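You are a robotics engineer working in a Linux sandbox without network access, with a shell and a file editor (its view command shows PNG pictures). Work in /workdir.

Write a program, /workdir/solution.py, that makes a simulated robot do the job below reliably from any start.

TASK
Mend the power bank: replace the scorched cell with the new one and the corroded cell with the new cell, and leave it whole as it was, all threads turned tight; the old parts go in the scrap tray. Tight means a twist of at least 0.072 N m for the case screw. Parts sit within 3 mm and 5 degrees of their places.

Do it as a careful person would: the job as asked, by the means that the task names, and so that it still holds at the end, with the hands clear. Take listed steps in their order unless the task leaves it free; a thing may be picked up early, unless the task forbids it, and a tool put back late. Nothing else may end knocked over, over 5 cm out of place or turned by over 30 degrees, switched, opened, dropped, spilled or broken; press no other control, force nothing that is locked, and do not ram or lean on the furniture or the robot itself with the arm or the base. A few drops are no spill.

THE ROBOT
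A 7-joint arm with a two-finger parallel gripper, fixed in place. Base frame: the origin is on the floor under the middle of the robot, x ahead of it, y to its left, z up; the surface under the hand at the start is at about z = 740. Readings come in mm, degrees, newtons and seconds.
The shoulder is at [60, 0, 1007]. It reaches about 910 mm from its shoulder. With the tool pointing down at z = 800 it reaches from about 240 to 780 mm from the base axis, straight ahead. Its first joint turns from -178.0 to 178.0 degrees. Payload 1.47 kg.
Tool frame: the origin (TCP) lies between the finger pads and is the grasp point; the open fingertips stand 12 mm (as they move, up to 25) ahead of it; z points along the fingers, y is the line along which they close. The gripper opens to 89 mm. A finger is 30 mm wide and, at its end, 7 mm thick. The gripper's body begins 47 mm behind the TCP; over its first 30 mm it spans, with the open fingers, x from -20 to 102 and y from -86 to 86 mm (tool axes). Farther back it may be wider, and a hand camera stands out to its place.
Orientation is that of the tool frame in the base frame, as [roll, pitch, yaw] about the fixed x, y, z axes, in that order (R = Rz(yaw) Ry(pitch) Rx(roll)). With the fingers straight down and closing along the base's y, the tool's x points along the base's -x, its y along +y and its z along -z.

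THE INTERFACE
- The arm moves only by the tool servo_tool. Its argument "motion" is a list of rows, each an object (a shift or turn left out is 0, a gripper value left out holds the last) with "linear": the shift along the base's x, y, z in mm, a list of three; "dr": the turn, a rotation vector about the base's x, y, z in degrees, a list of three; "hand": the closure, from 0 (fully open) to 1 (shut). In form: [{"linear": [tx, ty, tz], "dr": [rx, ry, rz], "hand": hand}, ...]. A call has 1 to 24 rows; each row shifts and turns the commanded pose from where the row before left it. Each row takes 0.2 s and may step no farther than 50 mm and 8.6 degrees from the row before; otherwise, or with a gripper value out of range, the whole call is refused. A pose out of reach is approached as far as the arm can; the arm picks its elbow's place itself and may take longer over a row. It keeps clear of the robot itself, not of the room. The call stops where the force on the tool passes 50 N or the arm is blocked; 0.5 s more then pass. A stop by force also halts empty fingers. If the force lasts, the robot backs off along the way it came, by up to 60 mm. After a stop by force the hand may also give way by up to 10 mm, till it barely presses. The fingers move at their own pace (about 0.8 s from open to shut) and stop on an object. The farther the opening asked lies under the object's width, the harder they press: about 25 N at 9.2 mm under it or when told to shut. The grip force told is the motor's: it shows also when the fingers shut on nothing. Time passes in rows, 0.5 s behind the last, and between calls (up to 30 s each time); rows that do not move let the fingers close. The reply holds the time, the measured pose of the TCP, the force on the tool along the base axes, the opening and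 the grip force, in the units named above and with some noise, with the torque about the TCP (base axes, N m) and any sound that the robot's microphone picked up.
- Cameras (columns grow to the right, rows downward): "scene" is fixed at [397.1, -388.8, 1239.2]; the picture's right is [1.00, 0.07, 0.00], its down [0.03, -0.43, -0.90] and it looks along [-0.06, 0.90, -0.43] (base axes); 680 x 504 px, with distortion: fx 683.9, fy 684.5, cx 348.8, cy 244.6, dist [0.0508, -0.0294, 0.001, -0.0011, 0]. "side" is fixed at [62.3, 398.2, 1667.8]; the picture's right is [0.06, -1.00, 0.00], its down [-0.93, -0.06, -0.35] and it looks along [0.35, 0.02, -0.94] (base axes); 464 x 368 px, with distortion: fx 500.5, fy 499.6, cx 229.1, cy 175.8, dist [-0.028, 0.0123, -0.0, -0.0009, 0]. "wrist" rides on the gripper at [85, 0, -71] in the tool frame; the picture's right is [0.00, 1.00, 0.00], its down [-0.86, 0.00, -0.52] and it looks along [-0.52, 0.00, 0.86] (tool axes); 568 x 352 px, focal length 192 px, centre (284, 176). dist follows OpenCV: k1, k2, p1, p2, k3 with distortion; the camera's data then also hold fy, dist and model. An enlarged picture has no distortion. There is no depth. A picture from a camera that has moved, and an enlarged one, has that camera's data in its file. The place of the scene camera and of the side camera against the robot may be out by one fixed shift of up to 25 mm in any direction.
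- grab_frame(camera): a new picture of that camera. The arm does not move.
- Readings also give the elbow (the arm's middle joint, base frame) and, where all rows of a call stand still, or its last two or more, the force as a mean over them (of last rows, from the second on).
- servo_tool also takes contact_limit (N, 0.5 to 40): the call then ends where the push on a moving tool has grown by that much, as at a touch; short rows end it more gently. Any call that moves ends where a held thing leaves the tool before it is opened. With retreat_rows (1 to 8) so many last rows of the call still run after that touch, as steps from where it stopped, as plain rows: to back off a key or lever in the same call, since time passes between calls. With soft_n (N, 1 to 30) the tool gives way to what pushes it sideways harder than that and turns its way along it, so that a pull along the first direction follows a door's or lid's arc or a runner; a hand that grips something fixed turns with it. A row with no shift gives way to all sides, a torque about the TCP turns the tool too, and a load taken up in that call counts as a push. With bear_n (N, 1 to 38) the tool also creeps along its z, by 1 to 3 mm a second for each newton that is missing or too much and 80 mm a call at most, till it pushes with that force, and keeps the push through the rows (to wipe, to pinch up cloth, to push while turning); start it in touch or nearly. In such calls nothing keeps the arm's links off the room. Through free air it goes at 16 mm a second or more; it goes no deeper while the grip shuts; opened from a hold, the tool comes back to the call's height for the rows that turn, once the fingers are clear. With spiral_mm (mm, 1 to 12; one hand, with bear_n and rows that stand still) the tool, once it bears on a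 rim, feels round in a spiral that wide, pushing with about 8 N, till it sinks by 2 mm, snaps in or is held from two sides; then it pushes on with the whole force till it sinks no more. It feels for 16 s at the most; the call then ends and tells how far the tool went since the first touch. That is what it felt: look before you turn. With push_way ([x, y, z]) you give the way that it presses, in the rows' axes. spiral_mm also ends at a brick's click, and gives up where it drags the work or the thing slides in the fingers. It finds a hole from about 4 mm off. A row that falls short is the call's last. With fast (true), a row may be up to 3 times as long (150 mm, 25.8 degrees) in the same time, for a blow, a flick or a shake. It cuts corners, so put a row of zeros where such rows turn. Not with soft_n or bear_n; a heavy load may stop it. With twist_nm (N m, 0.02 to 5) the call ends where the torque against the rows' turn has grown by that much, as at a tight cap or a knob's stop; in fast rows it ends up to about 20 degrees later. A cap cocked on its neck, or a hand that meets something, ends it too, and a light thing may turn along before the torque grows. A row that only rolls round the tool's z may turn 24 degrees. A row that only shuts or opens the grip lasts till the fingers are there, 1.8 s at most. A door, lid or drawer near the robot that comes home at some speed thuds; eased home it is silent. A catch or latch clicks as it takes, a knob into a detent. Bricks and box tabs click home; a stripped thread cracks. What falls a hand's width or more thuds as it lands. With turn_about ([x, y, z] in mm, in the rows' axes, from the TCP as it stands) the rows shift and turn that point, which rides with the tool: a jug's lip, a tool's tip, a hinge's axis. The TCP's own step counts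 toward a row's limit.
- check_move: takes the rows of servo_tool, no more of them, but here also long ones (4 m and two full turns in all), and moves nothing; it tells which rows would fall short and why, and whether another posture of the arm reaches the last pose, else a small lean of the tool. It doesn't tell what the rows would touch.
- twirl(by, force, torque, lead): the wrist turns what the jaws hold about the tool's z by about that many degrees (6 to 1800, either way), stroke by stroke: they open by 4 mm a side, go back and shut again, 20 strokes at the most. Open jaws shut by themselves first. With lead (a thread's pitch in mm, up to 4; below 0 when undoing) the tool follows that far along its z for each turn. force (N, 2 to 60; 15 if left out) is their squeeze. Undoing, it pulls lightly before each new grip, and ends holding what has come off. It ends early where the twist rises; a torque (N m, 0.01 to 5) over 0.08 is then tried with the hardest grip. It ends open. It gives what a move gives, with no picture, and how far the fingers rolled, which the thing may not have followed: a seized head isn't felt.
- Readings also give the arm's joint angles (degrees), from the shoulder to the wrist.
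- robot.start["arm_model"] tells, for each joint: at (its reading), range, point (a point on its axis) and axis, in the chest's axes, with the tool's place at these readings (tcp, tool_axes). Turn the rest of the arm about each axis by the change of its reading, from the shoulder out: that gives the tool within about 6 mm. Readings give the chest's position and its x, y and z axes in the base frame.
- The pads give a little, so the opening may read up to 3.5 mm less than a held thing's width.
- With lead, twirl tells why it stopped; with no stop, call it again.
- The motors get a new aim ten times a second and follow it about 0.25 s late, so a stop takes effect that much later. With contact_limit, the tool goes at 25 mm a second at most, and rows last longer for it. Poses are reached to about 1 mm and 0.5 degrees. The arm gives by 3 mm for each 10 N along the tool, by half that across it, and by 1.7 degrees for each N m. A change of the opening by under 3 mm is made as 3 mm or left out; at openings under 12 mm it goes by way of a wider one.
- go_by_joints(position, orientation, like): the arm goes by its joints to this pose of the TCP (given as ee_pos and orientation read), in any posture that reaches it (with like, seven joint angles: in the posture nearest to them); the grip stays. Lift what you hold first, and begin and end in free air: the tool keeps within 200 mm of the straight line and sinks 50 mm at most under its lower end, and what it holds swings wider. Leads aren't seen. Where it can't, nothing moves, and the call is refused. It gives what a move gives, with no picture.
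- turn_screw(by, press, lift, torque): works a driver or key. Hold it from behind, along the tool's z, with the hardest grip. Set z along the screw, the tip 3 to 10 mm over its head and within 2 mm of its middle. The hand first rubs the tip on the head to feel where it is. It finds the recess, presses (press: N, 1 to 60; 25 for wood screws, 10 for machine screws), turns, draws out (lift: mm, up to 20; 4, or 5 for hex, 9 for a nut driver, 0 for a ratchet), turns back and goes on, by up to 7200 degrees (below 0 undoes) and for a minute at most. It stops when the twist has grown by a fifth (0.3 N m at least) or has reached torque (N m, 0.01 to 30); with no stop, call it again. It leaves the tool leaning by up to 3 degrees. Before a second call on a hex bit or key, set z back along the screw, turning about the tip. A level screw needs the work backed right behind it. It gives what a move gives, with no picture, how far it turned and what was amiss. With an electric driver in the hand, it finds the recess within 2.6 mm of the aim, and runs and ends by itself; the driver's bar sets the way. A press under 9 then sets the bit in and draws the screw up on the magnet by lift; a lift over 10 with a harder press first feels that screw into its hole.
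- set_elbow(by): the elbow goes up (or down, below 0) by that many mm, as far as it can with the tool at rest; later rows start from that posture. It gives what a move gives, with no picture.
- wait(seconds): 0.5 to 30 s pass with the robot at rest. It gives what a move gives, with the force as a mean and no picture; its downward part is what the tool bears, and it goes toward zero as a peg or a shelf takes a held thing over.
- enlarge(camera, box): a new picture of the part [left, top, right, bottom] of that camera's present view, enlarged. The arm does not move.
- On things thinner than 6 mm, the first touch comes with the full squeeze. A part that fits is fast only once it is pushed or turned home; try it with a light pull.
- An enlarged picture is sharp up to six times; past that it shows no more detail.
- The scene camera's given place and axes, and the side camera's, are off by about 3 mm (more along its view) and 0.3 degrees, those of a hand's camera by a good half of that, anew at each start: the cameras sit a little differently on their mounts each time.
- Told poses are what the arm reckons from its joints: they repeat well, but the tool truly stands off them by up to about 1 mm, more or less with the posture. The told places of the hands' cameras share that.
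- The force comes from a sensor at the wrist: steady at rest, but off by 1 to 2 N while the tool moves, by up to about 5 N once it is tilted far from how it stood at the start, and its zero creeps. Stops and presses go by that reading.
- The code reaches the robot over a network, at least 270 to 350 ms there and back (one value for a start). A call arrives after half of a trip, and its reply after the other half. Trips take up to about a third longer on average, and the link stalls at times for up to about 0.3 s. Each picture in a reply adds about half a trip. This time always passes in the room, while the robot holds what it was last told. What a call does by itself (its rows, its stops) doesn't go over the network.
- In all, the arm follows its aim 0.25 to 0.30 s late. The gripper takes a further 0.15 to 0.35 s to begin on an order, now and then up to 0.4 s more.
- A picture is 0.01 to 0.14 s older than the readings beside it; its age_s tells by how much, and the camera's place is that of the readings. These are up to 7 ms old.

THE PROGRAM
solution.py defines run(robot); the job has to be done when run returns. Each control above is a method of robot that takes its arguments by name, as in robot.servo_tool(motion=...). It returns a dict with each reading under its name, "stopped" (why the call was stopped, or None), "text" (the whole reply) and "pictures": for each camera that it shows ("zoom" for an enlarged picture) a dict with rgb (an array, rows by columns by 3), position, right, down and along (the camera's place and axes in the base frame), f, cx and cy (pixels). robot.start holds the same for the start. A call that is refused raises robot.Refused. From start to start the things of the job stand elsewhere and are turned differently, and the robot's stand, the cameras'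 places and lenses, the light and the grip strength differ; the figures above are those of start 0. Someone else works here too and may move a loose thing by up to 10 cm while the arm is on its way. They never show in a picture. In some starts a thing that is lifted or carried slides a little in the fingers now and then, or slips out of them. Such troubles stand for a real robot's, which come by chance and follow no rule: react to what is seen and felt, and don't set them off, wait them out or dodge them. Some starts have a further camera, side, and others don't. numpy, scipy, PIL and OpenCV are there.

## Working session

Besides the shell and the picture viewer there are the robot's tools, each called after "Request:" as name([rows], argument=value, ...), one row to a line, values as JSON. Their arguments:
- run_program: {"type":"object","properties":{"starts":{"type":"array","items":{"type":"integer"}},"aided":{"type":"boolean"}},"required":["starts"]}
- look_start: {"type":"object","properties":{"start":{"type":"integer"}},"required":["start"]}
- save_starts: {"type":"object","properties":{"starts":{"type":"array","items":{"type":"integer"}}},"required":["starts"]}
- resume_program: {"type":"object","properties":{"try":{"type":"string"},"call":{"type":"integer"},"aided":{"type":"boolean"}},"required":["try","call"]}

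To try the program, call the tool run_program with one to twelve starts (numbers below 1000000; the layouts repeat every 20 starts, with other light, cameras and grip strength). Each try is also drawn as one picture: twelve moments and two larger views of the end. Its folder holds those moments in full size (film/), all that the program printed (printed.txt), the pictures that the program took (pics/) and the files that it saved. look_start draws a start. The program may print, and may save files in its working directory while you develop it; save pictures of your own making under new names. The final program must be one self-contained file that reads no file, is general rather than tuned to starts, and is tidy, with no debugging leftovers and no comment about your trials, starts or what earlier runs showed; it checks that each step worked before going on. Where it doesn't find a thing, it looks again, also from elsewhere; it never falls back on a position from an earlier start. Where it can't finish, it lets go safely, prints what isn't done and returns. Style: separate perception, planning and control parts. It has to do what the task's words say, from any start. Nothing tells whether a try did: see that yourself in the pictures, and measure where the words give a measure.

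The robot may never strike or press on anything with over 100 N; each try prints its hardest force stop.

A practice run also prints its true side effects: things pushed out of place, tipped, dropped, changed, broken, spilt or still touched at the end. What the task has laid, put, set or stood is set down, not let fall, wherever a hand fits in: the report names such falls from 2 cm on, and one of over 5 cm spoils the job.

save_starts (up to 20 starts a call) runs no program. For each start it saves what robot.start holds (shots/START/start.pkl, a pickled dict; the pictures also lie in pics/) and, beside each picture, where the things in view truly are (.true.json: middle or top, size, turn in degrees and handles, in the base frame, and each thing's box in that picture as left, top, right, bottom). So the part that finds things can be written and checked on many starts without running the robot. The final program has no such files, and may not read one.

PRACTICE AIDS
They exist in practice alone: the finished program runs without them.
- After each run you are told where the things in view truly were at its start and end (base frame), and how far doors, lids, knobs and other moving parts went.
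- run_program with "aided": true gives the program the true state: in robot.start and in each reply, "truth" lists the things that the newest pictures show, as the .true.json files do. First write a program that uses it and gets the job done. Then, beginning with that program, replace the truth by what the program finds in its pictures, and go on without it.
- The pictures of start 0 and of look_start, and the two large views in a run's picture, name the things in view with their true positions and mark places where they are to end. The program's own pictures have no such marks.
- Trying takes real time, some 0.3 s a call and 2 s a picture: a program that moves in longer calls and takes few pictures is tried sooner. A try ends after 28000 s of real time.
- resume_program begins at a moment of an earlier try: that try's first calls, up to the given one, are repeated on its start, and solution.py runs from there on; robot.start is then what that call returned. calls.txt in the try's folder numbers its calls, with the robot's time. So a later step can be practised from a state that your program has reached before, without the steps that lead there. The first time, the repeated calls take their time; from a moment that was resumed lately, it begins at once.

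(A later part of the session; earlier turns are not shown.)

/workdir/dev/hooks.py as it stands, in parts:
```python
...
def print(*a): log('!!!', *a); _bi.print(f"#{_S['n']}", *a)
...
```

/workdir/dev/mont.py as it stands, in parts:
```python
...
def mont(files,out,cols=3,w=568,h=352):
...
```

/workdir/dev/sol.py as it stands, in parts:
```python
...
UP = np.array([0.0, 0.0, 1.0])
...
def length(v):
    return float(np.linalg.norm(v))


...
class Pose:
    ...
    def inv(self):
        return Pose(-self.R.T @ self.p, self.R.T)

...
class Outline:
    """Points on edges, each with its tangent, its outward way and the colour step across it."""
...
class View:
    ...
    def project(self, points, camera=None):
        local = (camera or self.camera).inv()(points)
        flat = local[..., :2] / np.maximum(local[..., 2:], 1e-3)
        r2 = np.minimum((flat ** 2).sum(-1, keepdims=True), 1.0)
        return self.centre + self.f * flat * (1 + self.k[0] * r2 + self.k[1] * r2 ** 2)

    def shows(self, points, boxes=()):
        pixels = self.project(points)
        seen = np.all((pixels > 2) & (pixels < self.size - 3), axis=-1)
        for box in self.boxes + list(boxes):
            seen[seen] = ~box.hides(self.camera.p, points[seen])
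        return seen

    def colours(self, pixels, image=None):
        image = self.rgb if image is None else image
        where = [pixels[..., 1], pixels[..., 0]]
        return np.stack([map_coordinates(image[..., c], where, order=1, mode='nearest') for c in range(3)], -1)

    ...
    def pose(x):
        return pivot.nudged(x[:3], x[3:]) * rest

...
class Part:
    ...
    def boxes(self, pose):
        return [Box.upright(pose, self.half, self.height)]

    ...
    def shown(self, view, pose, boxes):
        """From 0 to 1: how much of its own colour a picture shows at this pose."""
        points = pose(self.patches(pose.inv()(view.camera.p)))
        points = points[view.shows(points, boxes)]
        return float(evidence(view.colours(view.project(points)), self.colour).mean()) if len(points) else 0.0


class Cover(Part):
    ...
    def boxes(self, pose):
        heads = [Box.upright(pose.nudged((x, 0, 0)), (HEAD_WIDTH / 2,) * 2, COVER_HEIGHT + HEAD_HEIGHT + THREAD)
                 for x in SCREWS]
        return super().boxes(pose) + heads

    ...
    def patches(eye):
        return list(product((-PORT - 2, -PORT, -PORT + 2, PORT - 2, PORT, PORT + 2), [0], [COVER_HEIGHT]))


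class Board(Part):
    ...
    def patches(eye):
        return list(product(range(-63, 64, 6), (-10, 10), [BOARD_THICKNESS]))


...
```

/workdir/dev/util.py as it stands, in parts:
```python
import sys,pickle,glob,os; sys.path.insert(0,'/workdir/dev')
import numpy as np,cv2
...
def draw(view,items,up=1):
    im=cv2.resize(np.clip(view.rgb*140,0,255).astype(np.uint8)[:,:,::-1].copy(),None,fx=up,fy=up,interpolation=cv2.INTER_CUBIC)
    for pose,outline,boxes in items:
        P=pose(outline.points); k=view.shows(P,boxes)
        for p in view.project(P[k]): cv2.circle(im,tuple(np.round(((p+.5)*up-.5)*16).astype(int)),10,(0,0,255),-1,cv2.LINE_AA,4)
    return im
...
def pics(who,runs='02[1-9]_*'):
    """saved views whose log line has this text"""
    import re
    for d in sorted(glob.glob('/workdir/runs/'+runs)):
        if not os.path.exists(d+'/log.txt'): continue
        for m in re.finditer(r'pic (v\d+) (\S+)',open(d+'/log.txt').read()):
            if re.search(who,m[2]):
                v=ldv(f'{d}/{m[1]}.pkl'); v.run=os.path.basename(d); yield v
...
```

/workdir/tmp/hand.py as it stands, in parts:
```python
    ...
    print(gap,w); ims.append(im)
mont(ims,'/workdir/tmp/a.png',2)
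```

Request:
run_program(starts=[34,35,36,37,38,39,40,41,42,43,44,46])

```text
start 34: the program ran to its end; ended at 504 s after 228 calls; force stops 0; side effects: none; picture: runs/027_start34/film.png
truly, at the start (base frame, mm): lower case middle [425.0, -160.0, 789.0], turned -90.0 degrees; circuit board middle [425.0, -160.0, 824.0], turned -90.0 degrees; top cover middle [425.0, -160.0, 808.0], turned -90.0 degrees; cell middle [397.0, -380.0, 776.0], turned -90.0 degrees; cell middle [397.0, -440.0, 776.0], turned -90.0 degrees; case screw middle [425.0, -101.0, 833.0], turned -90.0 degrees; case screw middle [425.0, -220.0, 833.0], turned -90.0 degrees; scrap tray top [352.0, 66.0, 742.0], turned -107.0 degrees; stubby screwdriver middle [460.0, -407.0, 792.0], turned -48.0 degrees; leaflet middle [637.0, -282.0, 873.0], turned -86.0 degrees
truly, at the end (base frame, mm): lower case middle [425.0, -160.0, 789.0], turned -90.0 degrees; circuit board middle [340.0, -105.0, 748.0], turned -90.0 degrees; top cover middle [321.0, -310.0, 768.0], turned -90.0 degrees; cell middle [425.0, -117.0, 782.0], turned -90.0 degrees; cell middle [424.0, -139.0, 782.0], turned -90.0 degrees; cell middle [425.0, -160.0, 782.0], turned -90.0 degrees; cell middle [397.0, -440.0, 776.0], turned -90.0 degrees; cell middle [425.0, -202.0, 782.0], turned -90.0 degrees; case screw middle [320.0, -251.0, 793.0], turned 162.0 degrees; case screw middle [321.0, -370.0, 793.0], turned 150.0 degrees; scorched cell middle [360.0, 84.0, 774.0], turned -90.0 degrees; corroded cell middle [348.0, 42.0, 774.0], turned -90.0 degrees; scrap tray top [352.0, 66.0, 742.0], turned -107.0 degrees; scrap tray middle [352.0, 66.0, 755.0], turned -107.0 degrees; leaflet middle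 [637.0, -282.0, 873.0], turned -86.0 degrees
#215 The corroded cell: it did not stay where it was put.
#226 Stopped: the corroded cell is not to be found. Not done: replacing the corroded cell, closing the case, tightening the screws, the last check.

start 35: the program ran to its end; ended at 537 s after 239 calls; force stops 0; side effects: none; picture: runs/027_start35/film.png
truly, at the start (base frame, mm): lower case middle [425.0, -10.0, 789.0], turned -90.0 degrees; circuit board middle [425.0, -10.0, 824.0], turned -90.0 degrees; top cover middle [425.0, -10.0, 808.0], turned -90.0 degrees; cell middle [397.0, -230.0, 776.0], turned -90.0 degrees; cell middle [397.0, -290.0, 776.0], turned -90.0 degrees; case screw middle [425.0, 49.0, 833.0], turned -90.0 degrees; case screw middle [425.0, -70.0, 833.0], turned -90.0 degrees; scrap tray top [530.0, 194.0, 742.0], turned -99.0 degrees; scrap tray middle [530.0, 194.0, 755.0], turned -99.0 degrees; leaflet middle [727.0, 40.0, 873.0], turned -89.0 degrees
truly, at the end (base frame, mm): lower case middle [424.0, -10.0, 789.0], turned -90.0 degrees; circuit board middle [320.0, -160.0, 748.0], turned -90.0 degrees; top cover middle [330.0, 140.0, 768.0], turned -90.0 degrees; cell middle [424.0, 32.0, 782.0], turned -90.0 degrees; cell middle [425.0, 11.0, 782.0], turned -84.0 degrees; cell middle [424.0, -10.0, 782.0], turned -90.0 degrees; cell middle [397.0, -290.0, 776.0], turned -90.0 degrees; cell middle [425.0, -52.0, 782.0], turned -90.0 degrees; case screw middle [330.0, 199.0, 793.0], turned 150.0 degrees; case screw middle [331.0, 80.0, 793.0], turned 148.0 degrees; scorched cell middle [540.0, 212.0, 774.0], turned -90.0 degrees; corroded cell middle [526.0, 172.0, 774.0], turned -90.0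 degrees; scrap tray top [530.0, 194.0, 742.0], turned -99.0 degrees; scrap tray middle [530.0, 194.0, 755.0], turned -99.0 degrees; leaflet middle [727.0, 40.0, 873.0], turned -89.0 degrees
#226 The corroded cell: it did not stay where it was put.
#237 Stopped: the corroded cell is not to be found. Not done: replacing the corroded cell, closing the case, tightening the screws, the last check.

start 36: the program ran to its end; ended at 384 s after 175 calls; force stops 0; side effects: none; picture: runs/027_start36/film.png
truly, at the start (base frame, mm): lower case middle [484.0, 258.0, 789.0], turned -45.0 degrees; top cover middle [484.0, 258.0, 808.0], turned -45.0 degrees; cell middle [620.0, 83.0, 776.0], turned -45.0 degrees; cell middle [663.0, 40.0, 776.0], turned -45.0 degrees; case screw middle [442.0, 300.0, 833.0], turned -45.0 degrees; case screw middle [526.0, 216.0, 833.0], turned -45.0 degrees; scrap tray top [302.0, 343.0, 742.0], turned -51.0 degrees; scrap tray middle [302.0, 343.0, 755.0], turned -51.0 degrees
truly, at the end (base frame, mm): lower case middle [484.0, 258.0, 789.0], turned -45.0 degrees; circuit board middle [637.0, -42.0, 748.0], turned -45.0 degrees; top cover middle [512.0, 73.0, 768.0], turned -45.0 degrees; cell middle [455.0, 288.0, 782.0], turned -45.0 degrees; cell middle [620.0, 83.0, 776.0], turned -45.0 degrees; cell middle [484.0, 258.0, 782.0], turned -45.0 degrees; cell middle [663.0, 40.0, 776.0], turned -45.0 degrees; cell middle [514.0, 228.0, 782.0], turned -45.0 degrees; case screw middle [470.0, 114.0, 793.0], turned -175.0 degrees; case screw middle [555.0, 30.0, 793.0], turned -164.0 degrees; scorched cell middle [469.0, 273.0, 782.0], turned -45.0 degrees; corroded cell middle [499.0, 243.0, 782.0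], turned -45.0 degrees; scrap tray top [302.0, 343.0, 742.0], turned -51.0 degrees; leaflet middle [683.0, 391.0, 873.0], turned -55.0 degrees; scrap tray middle [302.0, 343.0, 755.0], turned -51.0 degrees; stubby screwdriver middle [684.0, 107.0, 792.0], turned -3.0 degrees
#162 The scorched cell: it is not where it was.
#173 Stopped: the scorched cell is not to be found. Not done: replacing the scorched cell, replacing the corroded cell, closing the case, tightening the screws, the last check.

start 37: the program ran to its end; ended at 504 s after 233 calls; force stops 0; side effects: none; picture: runs/027_start37/film.png
truly, at the start (base frame, mm): lower case middle [378.0, 364.0, 789.0], turned -45.0 degrees; circuit board middle [378.0, 364.0, 824.0], turned -45.0 degrees; top cover middle [378.0, 364.0, 808.0], turned -45.0 degrees; cell middle [514.0, 189.0, 776.0], turned -45.0 degrees; cell middle [557.0, 146.0, 776.0], turned -45.0 degrees; case screw middle [336.0, 406.0, 833.0], turned -45.0 degrees; case screw middle [420.0, 322.0, 833.0], turned -45.0 degrees; scrap tray top [204.0, 578.0, 742.0], turned -77.0 degrees; scrap tray middle [204.0, 578.0, 755.0], turned -77.0 degrees; leaflet middle [514.0, 591.0, 873.0], turned -37.0 degrees
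truly, at the end (base frame, mm): lower case middle [378.0, 364.0, 789.0], turned -45.0 degrees; circuit board middle [409.0, 186.0, 748.0], turned -45.0 degrees; top cover middle [209.0, 409.0, 768.0], turned -45.0 degrees; cell middle [348.0, 394.0, 782.0], turned -45.0 degrees; cell middle [362.0, 379.0, 782.0], turned -45.0 degrees; cell middle [378.0, 364.0, 782.0], turned -45.0 degrees; cell middle [557.0, 146.0, 776.0], turned -45.0 degrees; cell middle [407.0, 334.0, 782.0], turned -45.0 degrees; case screw middle [167.0, 451.0, 793.0], turned -160.0 degrees; case screw middle [251.0, 367.0, 793.0], turned -165.0 degrees; scorched cell middle [199.0, 601.0, 774.0], turned -45.0 degrees; corroded cell middle [209.0, 558.0, 774.0], turned -45.0 degrees; scrap tray top [204.0, 578.0, 742.0], turned -77.0 degrees; scrap tray middle [204.0, 578.0, 755.0], turned -77.0 degrees; leaflet middle [514.0, 591.0, 873.0], turned -37.0 degrees
#220 The corroded cell: it did not stay where it was put.
#231 Stopped: the corroded cell is not to be found. Not done: replacing the corroded cell, closing the case, tightening the screws, the last check.

start 38: the program ran to its end; ended at 391 s after 175 calls; force stops 0; side effects: none; picture: runs/027_start38/film.png
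truly, at the start (base frame, mm): lower case middle [414.0, 329.0, 789.0], turned -45.0 degrees; circuit board middle [414.0, 329.0, 824.0], turned -45.0 degrees; top cover middle [414.0, 329.0, 808.0], turned -45.0 degrees; cell middle [549.0, 153.0, 776.0], turned -45.0 degrees; cell middle [592.0, 111.0, 776.0], turned -45.0 degrees; case screw middle [372.0, 371.0, 833.0], turned -45.0 degrees; case screw middle [456.0, 287.0, 833.0], turned -45.0 degrees; scrap tray top [303.0, 520.0, 742.0], turned -51.0 degrees; stubby screwdriver middle [613.0, 178.0, 792.0], turned -3.0 degrees
truly, at the end (base frame, mm): lower case middle [413.0, 329.0, 789.0], turned -45.0 degrees; circuit board middle [448.0, 148.0, 748.0], turned -45.0 degrees; top cover middle [244.0, 374.0, 768.0], turned -45.0 degrees; cell middle [383.0, 359.0, 782.0], turned -45.0 degrees; cell middle [549.0, 153.0, 776.0], turned -45.0 degrees; cell middle [413.0, 329.0, 782.0], turned -45.0 degrees; cell middle [592.0, 111.0, 776.0], turned -45.0 degrees; cell middle [443.0, 299.0, 782.0], turned -45.0 degrees; case screw middle [202.0, 416.0, 793.0], turned -167.0 degrees; case screw middle [285.0, 331.0, 793.0], turned -178.0 degrees; scorched cell middle [398.0, 344.0, 782.0], turned -45.0 degrees; corroded cell middle [428.0, 314.0, 782.0], turned -45.0 degrees; scrap tray top [303.0, 520.0, 742.0], turned -51.0 degrees; leaflet middle [580.0, 503.0, 873.0], turned -47.0 degrees; scrap tray middle [303.0, 520.0, 755.0], turned -51.0 degrees; stubby screwdriver middle [613.0, 178.0, 792.0], turned -3.0 degrees
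#162 The scorched cell: it is not where it was.
#173 Stopped: the scorched cell is not to be found. Not done: replacing the scorched cell, replacing the corroded cell, closing the case, tightening the screws, the last check.

start 39: the program ran to its end; ended at 495 s after 228 calls; force stops 0; side effects: none; picture: runs/027_start39/film.png
truly, at the start (base frame, mm): lower case middle [414.0, 258.0, 789.0], turned -45.0 degrees; circuit board middle [414.0, 258.0, 824.0], turned -45.0 degrees; top cover middle [414.0, 258.0, 808.0], turned -45.0 degrees; cell middle [549.0, 83.0, 776.0], turned -45.0 degrees; cell middle [592.0, 40.0, 776.0], turned -45.0 degrees; case screw middle [372.0, 300.0, 833.0], turned -45.0 degrees; case screw middle [456.0, 216.0, 833.0], turned -45.0 degrees; scrap tray top [249.0, 417.0, 742.0], turned -65.0 degrees; scrap tray middle [249.0, 417.0, 755.0], turned -65.0 degrees; stubby screwdriver middle [613.0, 108.0, 792.0], turned -3.0 degrees
truly, at the end (base frame, mm): lower case middle [413.0, 258.0, 789.0], turned -45.0 degrees; circuit board middle [257.0, 251.0, 748.0], turned -45.0 degrees; top cover middle [442.0, 71.0, 768.0], turned -45.0 degrees; cell middle [383.0, 288.0, 782.0], turned -45.0 degrees; cell middle [398.0, 273.0, 782.0], turned -45.0 degrees; cell middle [413.0, 258.0, 782.0], turned -45.0 degrees; cell middle [592.0, 40.0, 776.0], turned -45.0 degrees; cell middle [443.0, 228.0, 782.0], turned -45.0 degrees; case screw middle [401.0, 113.0, 793.0], turned -171.0 degrees; case screw middle [485.0, 29.0, 793.0], turned -166.0 degrees; scorched cell middle [237.0, 436.0, 774.0], turned -45.0 degrees; corroded cell middle [257.0, 397.0, 774.0], turned -45.0 degrees; scrap tray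 top [249.0, 417.0, 742.0], turned -65.0 degrees; scrap tray middle [249.0, 417.0, 755.0], turned -65.0 degrees; leaflet middle [649.0, 459.0, 873.0], turned -64.0 degrees
#215 The corroded cell: it did not stay where it was put.
#226 Stopped: the corroded cell is not to be found. Not done: replacing the corroded cell, closing the case, tightening the screws, the last check.

start 40: the program ran to its end; ended at 498 s after 234 calls; force stops 0; side effects: none; picture: runs/027_start40/film.png
truly, at the start (base frame, mm): lower case middle [378.0, 364.0, 789.0], turned -45.0 degrees; circuit board middle [378.0, 364.0, 824.0], turned -45.0 degrees; top cover middle [378.0, 364.0, 808.0], turned -45.0 degrees; cell middle [514.0, 189.0, 776.0], turned -45.0 degrees; cell middle [557.0, 146.0, 776.0], turned -45.0 degrees; case screw middle [336.0, 406.0, 833.0], turned -45.0 degrees; case screw middle [420.0, 322.0, 833.0], turned -45.0 degrees; scrap tray top [215.0, 542.0, 742.0], turned -50.0 degrees; stubby screwdriver middle [578.0, 214.0, 792.0], turned -3.0 degrees
truly, at the end (base frame, mm): lower case middle [378.0, 364.0, 789.0], turned -45.0 degrees; circuit board middle [198.0, 396.0, 748.0], turned -45.0 degrees; top cover middle [407.0, 181.0, 768.0], turned -45.0 degrees; cell middle [348.0, 394.0, 782.0], turned -45.0 degrees; cell middle [363.0, 379.0, 782.0], turned -45.0 degrees; cell middle [378.0, 364.0, 782.0], turned -45.0 degrees; cell middle [557.0, 146.0, 776.0], turned -45.0 degrees; cell middle [408.0, 334.0, 782.0], turned -45.0 degrees; case screw middle [365.0, 222.0, 793.0], turned -165.0 degrees; case screw middle [450.0, 139.0, 793.0], turned -168.0 degrees; scorched cell middle [207.0, 562.0, 774.0],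 turned -45.0 degrees; corroded cell middle [229.0, 525.0, 774.0], turned -36.0 degrees; scrap tray top [215.0, 542.0, 742.0], turned -50.0 degrees; scrap tray middle [215.0, 542.0, 755.0], turned -50.0 degrees; leaflet middle [504.0, 634.0, 873.0], turned -46.0 degrees
#221 The corroded cell: it did not stay where it was put.
#232 Stopped: the corroded cell is not to be found. Not done: replacing the corroded cell, closing the case, tightening the screws, the last check.

start 41: the program ran to its end; ended at 491 s after 226 calls; force stops 0; side effects: none; picture: runs/027_start41/film.png
truly, at the start (base frame, mm): lower case middle [555.0, 329.0, 789.0], turned -45.0 degrees; top cover middle [555.0, 329.0, 808.0], turned -45.0 degrees; cell middle [691.0, 153.0, 776.0], turned -45.0 degrees; cell middle [733.0, 111.0, 776.0], turned -45.0 degrees; case screw middle [513.0, 371.0, 833.0], turned -45.0 degrees; case screw middle [597.0, 287.0, 833.0], turned -45.0 degrees; scrap tray top [438.0, 504.0, 742.0], turned -78.0 degrees
truly, at the end (base frame, mm): lower case middle [555.0, 328.0, 789.0], turned -45.0 degrees; circuit board middle [585.0, 144.0, 748.0], turned -45.0 degrees; top cover middle [381.0, 368.0, 768.0], turned -45.0 degrees; cell middle [525.0, 358.0, 782.0], turned -45.0 degrees; cell middle [540.0, 344.0, 782.0], turned -45.0 degrees; cell middle [555.0, 328.0, 782.0], turned -45.0 degrees; cell middle [733.0, 111.0, 776.0], turned -45.0 degrees; cell middle [585.0, 298.0, 782.0], turned -45.0 degrees; case screw middle [339.0, 410.0, 793.0], turned -166.0 degrees; case screw middle [423.0, 326.0, 793.0], turned -164.0 degrees; scorched cell middle [432.0, 528.0, 774.0], turned -45.0 degrees; corroded cell middle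 [440.0, 485.0, 774.0], turned -45.0 degrees; scrap tray top [438.0, 504.0, 742.0], turned -78.0 degrees; scrap tray middle [438.0, 504.0, 755.0], turned -78.0 degrees; leaflet middle [797.0, 518.0, 873.0], turned -52.0 degrees
#213 The corroded cell: it did not stay where it was put.
#224 Stopped: the corroded cell is not to be found. Not done: replacing the corroded cell, closing the case, tightening the screws, the last check.

start 42: the program ran to its end; ended at 375 s after 175 calls; force stops 0; side effects: none; picture: runs/027_start42/film.png
truly, at the start (base frame, mm): lower case middle [378.0, 293.0, 789.0], turned -45.0 degrees; circuit board middle [378.0, 293.0, 824.0], turned -45.0 degrees; top cover middle [378.0, 293.0, 808.0], turned -45.0 degrees; cell middle [514.0, 118.0, 776.0], turned -45.0 degrees; cell middle [556.0, 76.0, 776.0], turned -45.0 degrees; case screw middle [336.0, 336.0, 833.0], turned -45.0 degrees; case screw middle [420.0, 251.0, 833.0], turned -45.0 degrees; scrap tray top [246.0, 516.0, 742.0], turned -57.0 degrees; stubby screwdriver middle [578.0, 143.0, 792.0], turned -3.0 degrees
truly, at the end (base frame, mm): lower case middle [378.0, 293.0, 789.0], turned -45.0 degrees; circuit board middle [408.0, 108.0, 748.0], turned -45.0 degrees; top cover middle [207.0, 338.0, 768.0], turned -45.0 degrees; cell middle [348.0, 323.0, 782.0], turned -45.0 degrees; cell middle [514.0, 118.0, 776.0], turned -45.0 degrees; cell middle [378.0, 293.0, 782.0], turned -45.0 degrees; cell middle [556.0, 76.0, 776.0], turned -45.0 degrees; cell middle [408.0, 264.0, 782.0], turned -45.0 degrees; case screw middle [165.0, 379.0, 793.0], turned -162.0 degrees; case screw middle [249.0, 295.0, 793.0], turned -167.0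 degrees; scorched cell middle [363.0, 308.0, 782.0], turned -45.0 degrees; corroded cell middle [393.0, 279.0, 782.0], turned -45.0 degrees; scrap tray top [246.0, 516.0, 742.0], turned -57.0 degrees; stubby screwdriver middle [578.0, 143.0, 792.0], turned -3.0 degrees; scrap tray middle [246.0, 516.0, 755.0], turned -57.0 degrees; leaflet middle [605.0, 507.0, 873.0], turned -25.0 degrees
#162 The scorched cell: it is not where it was.
#173 Stopped: the scorched cell is not to be found. Not done: replacing the scorched cell, replacing the corroded cell, closing the case, tightening the screws, the last check.

start 43: the program ran to its end; ended at 477 s after 225 calls; force stops 0; side effects: none; picture: runs/027_start43/film.png
truly, at the start (base frame, mm): lower case middle [520.0, 223.0, 789.0], turned -45.0 degrees; circuit board middle [520.0, 223.0, 824.0], turned -45.0 degrees; top cover middle [520.0, 223.0, 808.0], turned -45.0 degrees; cell middle [655.0, 47.0, 776.0], turned -45.0 degrees; cell middle [698.0, 5.0, 776.0], turned -45.0 degrees; case screw middle [478.0, 265.0, 833.0], turned -45.0 degrees; case screw middle [562.0, 181.0, 833.0], turned -45.0 degrees; scrap tray top [361.0, 444.0, 742.0], turned -57.0 degrees; stubby screwdriver middle [719.0, 72.0, 792.0], turned -3.0 degrees
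truly, at the end (base frame, mm): lower case middle [519.0, 222.0, 789.0], turned -45.0 degrees; circuit board middle [552.0, 42.0, 748.0], turned -45.0 degrees; top cover middle [353.0, 267.0, 768.0], turned -45.0 degrees; cell middle [490.0, 252.0, 782.0], turned -45.0 degrees; cell middle [505.0, 237.0, 782.0], turned -45.0 degrees; cell middle [519.0, 222.0, 782.0], turned -45.0 degrees; cell middle [698.0, 5.0, 776.0], turned -45.0 degrees; cell middle [549.0, 193.0, 782.0], turned -45.0 degrees; case screw middle [311.0, 310.0, 793.0], turned -163.0 degrees; case screw middle [395.0, 226.0, 793.0], turned -166.0 degrees; scorched cell middle [350.0, 462.0, 774.0], turned -45.0 degrees; corroded cell middle [375.0, 426.0, 774.0], turned -45.0 degrees; scrap tray top [361.0, 444.0, 742.0], turned -57.0 degrees; scrap tray middle [361.0, 444.0, 755.0], turned -57.0 degrees; leaflet middle [735.0, 413.0, 873.0], turned -35.0 degrees
#212 The corroded cell: it did not stay where it was put.
#223 Stopped: the corroded cell is not to be found. Not done: replacing the corroded cell, closing the case, tightening the screws, the last check.

start 44: the program ran to its end; ended at 495 s after 227 calls; force stops 0; side effects: none; picture: runs/027_start44/film.png
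truly, at the start (base frame, mm): lower case middle [520.0, 293.0, 789.0], turned -45.0 degrees; circuit board middle [520.0, 293.0, 824.0], turned -45.0 degrees; top cover middle [520.0, 293.0, 808.0], turned -45.0 degrees; cell middle [656.0, 118.0, 776.0], turned -45.0 degrees; cell middle [698.0, 76.0, 776.0], turned -45.0 degrees; case screw middle [478.0, 335.0, 833.0], turned -45.0 degrees; case screw middle [562.0, 251.0, 833.0], turned -45.0 degrees; scrap tray top [272.0, 503.0, 742.0], turned -16.0 degrees
truly, at the end (base frame, mm): lower case middle [520.0, 293.0, 789.0], turned -45.0 degrees; circuit board middle [547.0, 109.0, 748.0], turned -45.0 degrees; top cover middle [353.0, 339.0, 768.0], turned -45.0 degrees; cell middle [490.0, 323.0, 782.0], turned -45.0 degrees; cell middle [505.0, 308.0, 782.0], turned -45.0 degrees; cell middle [520.0, 293.0, 782.0], turned -45.0 degrees; cell middle [698.0, 76.0, 776.0], turned -45.0 degrees; cell middle [549.0, 263.0, 782.0], turned -45.0 degrees; case screw middle [312.0, 381.0, 793.0], turned -167.0 degrees; case screw middle [396.0, 296.0, 793.0], turned -162.0 degrees; scorched cell middle [250.0, 509.0, 774.0], turned -45.0 degrees; corroded cell middle [293.0, 497.0, 774.0], turned -45.0 degrees; scrap tray top [272.0, 503.0, 742.0], turned -16.0 degrees; scrap tray middle [272.0, 503.0, 755.0], turned -16.0 degrees; leaflet middle [711.0, 459.0, 873.0], turned -54.0 degrees
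#214 The corroded cell: it did not stay where it was put.
#225 Stopped: the corroded cell is not to be found. Not done: replacing the corroded cell, closing the case, tightening the screws, the last check.

start 46: the program ran to its end; ended at 507 s after 227 calls; force stops 0; side effects: none; picture: runs/027_start46/film.png
truly, at the start (base frame, mm): lower case middle [484.0, 258.0, 789.0], turned -45.0 degrees; circuit board middle [484.0, 258.0, 824.0], turned -45.0 degrees; top cover middle [484.0, 258.0, 808.0], turned -45.0 degrees; cell middle [620.0, 83.0, 776.0], turned -45.0 degrees; cell middle [663.0, 40.0, 776.0], turned -45.0 degrees; case screw middle [526.0, 216.0, 833.0], turned -45.0 degrees; scrap tray top [297.0, 389.0, 742.0], turned -63.0 degrees; scrap tray middle [297.0, 389.0, 755.0], turned -63.0 degrees; leaflet middle [700.0, 422.0, 873.0], turned -33.0 degrees; stubby screwdriver middle [684.0, 107.0, 792.0], turned -3.0 degrees
truly, at the end (base frame, mm): lower case middle [484.0, 258.0, 789.0], turned -45.0 degrees; circuit board middle [631.0, -41.0, 748.0], turned -45.0 degrees; top cover middle [511.0, 78.0, 768.0], turned -45.0 degrees; cell middle [455.0, 288.0, 782.0], turned -45.0 degrees; cell middle [470.0, 273.0, 782.0], turned -45.0 degrees; cell middle [484.0, 258.0, 782.0], turned -45.0 degrees; cell middle [663.0, 40.0, 776.0], turned -45.0 degrees; cell middle [514.0, 228.0, 782.0], turned -45.0 degrees; case screw middle [469.0, 120.0, 793.0], turned -162.0 degrees; case screw middle [554.0, 36.0, 793.0], turned -163.0 degrees; scorched cell middle [288.0, 409.0, 774.0], turned -45.0 degrees; corroded cell middle [309.0, 370.0, 774.0], turned -46.0 degrees; scrap tray top [297.0, 389.0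, 742.0], turned -63.0 degrees; scrap tray middle [297.0, 389.0, 755.0], turned -63.0 degrees; leaflet middle [700.0, 422.0, 873.0], turned -33.0 degrees
#214 The corroded cell: it did not stay where it was put.
#225 Stopped: the corroded cell is not to be found. Not done: replacing the corroded cell, closing the case, tightening the screws, the last check.
```

```bash
cd /workdir && cat > tmp/t5.py <<'E'
import sys,time; sys.path.insert(0,'/workdir/dev')
from util import *; from sol import *; import collections; from mont import mont
B=collections.defaultdict(list); ims=[]
for v in pics('^sight','02[127]_*'):
    def off(p):
        return length(v.project(p.middle)-v.size/2)+0.2*length(p.middle-v.camera.p)+(60 if p.name=='cell' else 0)+abs(v.f*p.height/length(p.middle-v.camera.p)-0)*0
    c=[p for p in v.bench.parts if not isinstance(p,Driver) and p.name!='cell']
    gap=2*min(abs(v.boxes[2].low[1]),abs(v.boxes[2].high[1]))
    c=[p for p in c if isinstance(p,Cover)] if gap>40 or 'cover' in v.who else [p for p in c if isinstance(p,Board)] if gap<27 else [p for p in c if isinstance(p,Cell)]
    part=min(c,key=lambda p:length((p.middle-v.tool.p)[:2])); boxes=v.bench.boxes(part)
    s=part.shown(v,part.pose,boxes); B[part.name,v.who].append(round(s,2))
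    if s<.25 and len(ims)<6 and ('027' in v.run) and (len(ims)%2==0)==('scor' in part.name):
        im=draw(v,[(part.pose,Outline(part.patches(part.pose.inv()(v.camera.p)),UP,UP,'any'),boxes)]); ims.append(im)
        P=part.pose(part.patches(part.pose.inv()(v.camera.p))); P=P[v.shows(P,boxes)]; print(v.run,part.name,np.percentile(v.colours(v.project(P)),[25,50,75],axis=0).round(2).tolist())
for k,d in B.items(): print(k,len(d),np.percentile(d,[0,10,50,100]))
mont(ims,'/workdir/tmp/a.png',3)
E
python3 tmp/t5.py
```

```text
027_start36 scorched cell [[0.17, 0.12, 0.16], [0.24, 0.18, 0.2], [0.28, 0.23, 0.24]]
027_start37 corroded cell [[0.3, 0.21, 0.16], [0.37, 0.29, 0.23], [0.45, 0.41, 0.34]]
027_start38 scorched cell [[0.21, 0.15, 0.17], [0.23, 0.19, 0.2], [0.31, 0.27, 0.28]]
027_start39 corroded cell [[0.34, 0.26, 0.2], [0.41, 0.34, 0.28], [0.49, 0.45, 0.36]]
('cover', 'sight<pick<park') 27 [0.62 0.93 1.   1.  ]
('cover', 'sight<put<park') 27 [0.48 0.7  0.96 1.  ]
('board', 'sight<pick<park') 27 [0.91 0.94 0.96 0.98]
('board', 'sight<put<park') 27 [0.95 0.97 1.   1.  ]
('scorched cell', 'sight<pick<scrap') 26 [0.16 0.23 0.31 0.44]
('scorched cell', 'sight<put<scrap') 22 [0.95 0.96 0.96 0.97]
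('new cell', 'sight<pick<mount') 32 [0.   0.67 0.76 0.88]
('new cell', 'sight<put<mount') 29 [0.66 0.69 0.78 0.99]
('corroded cell', 'sight<pick<scrap') 20 [0.05 0.67 0.9  1.  ]
('corroded cell', 'sight<put<scrap') 19 [0.   0.01 0.02 0.06]
('board', 'sight<pick<mount') 9 [0.95 0.97 1.   1.  ]
('board', 'sight<put<mount') 8 [0.92 0.93 0.95 0.97]
('cover', 'sight<pick<mount') 8 [0.67 0.78 0.94 1.  ]
('cover', 'sight<put<mount') 7 [0.78 0.9  1.   1.  ]
('cover', 'sight<look_at_cover<do_up') 7 [0.97 0.98 0.99 1.  ]
('cover', 'sight<look_at_cover<with_driver') 7 [0.91 0.92 0.99 1.  ]
('cover', 'sight<look_at_cover<check') 5 [0.89 0.91 0.96 1.  ]
('cover', 'sight<look_at_cover<by_hand') 2 [1. 1. 1. 1.]
```

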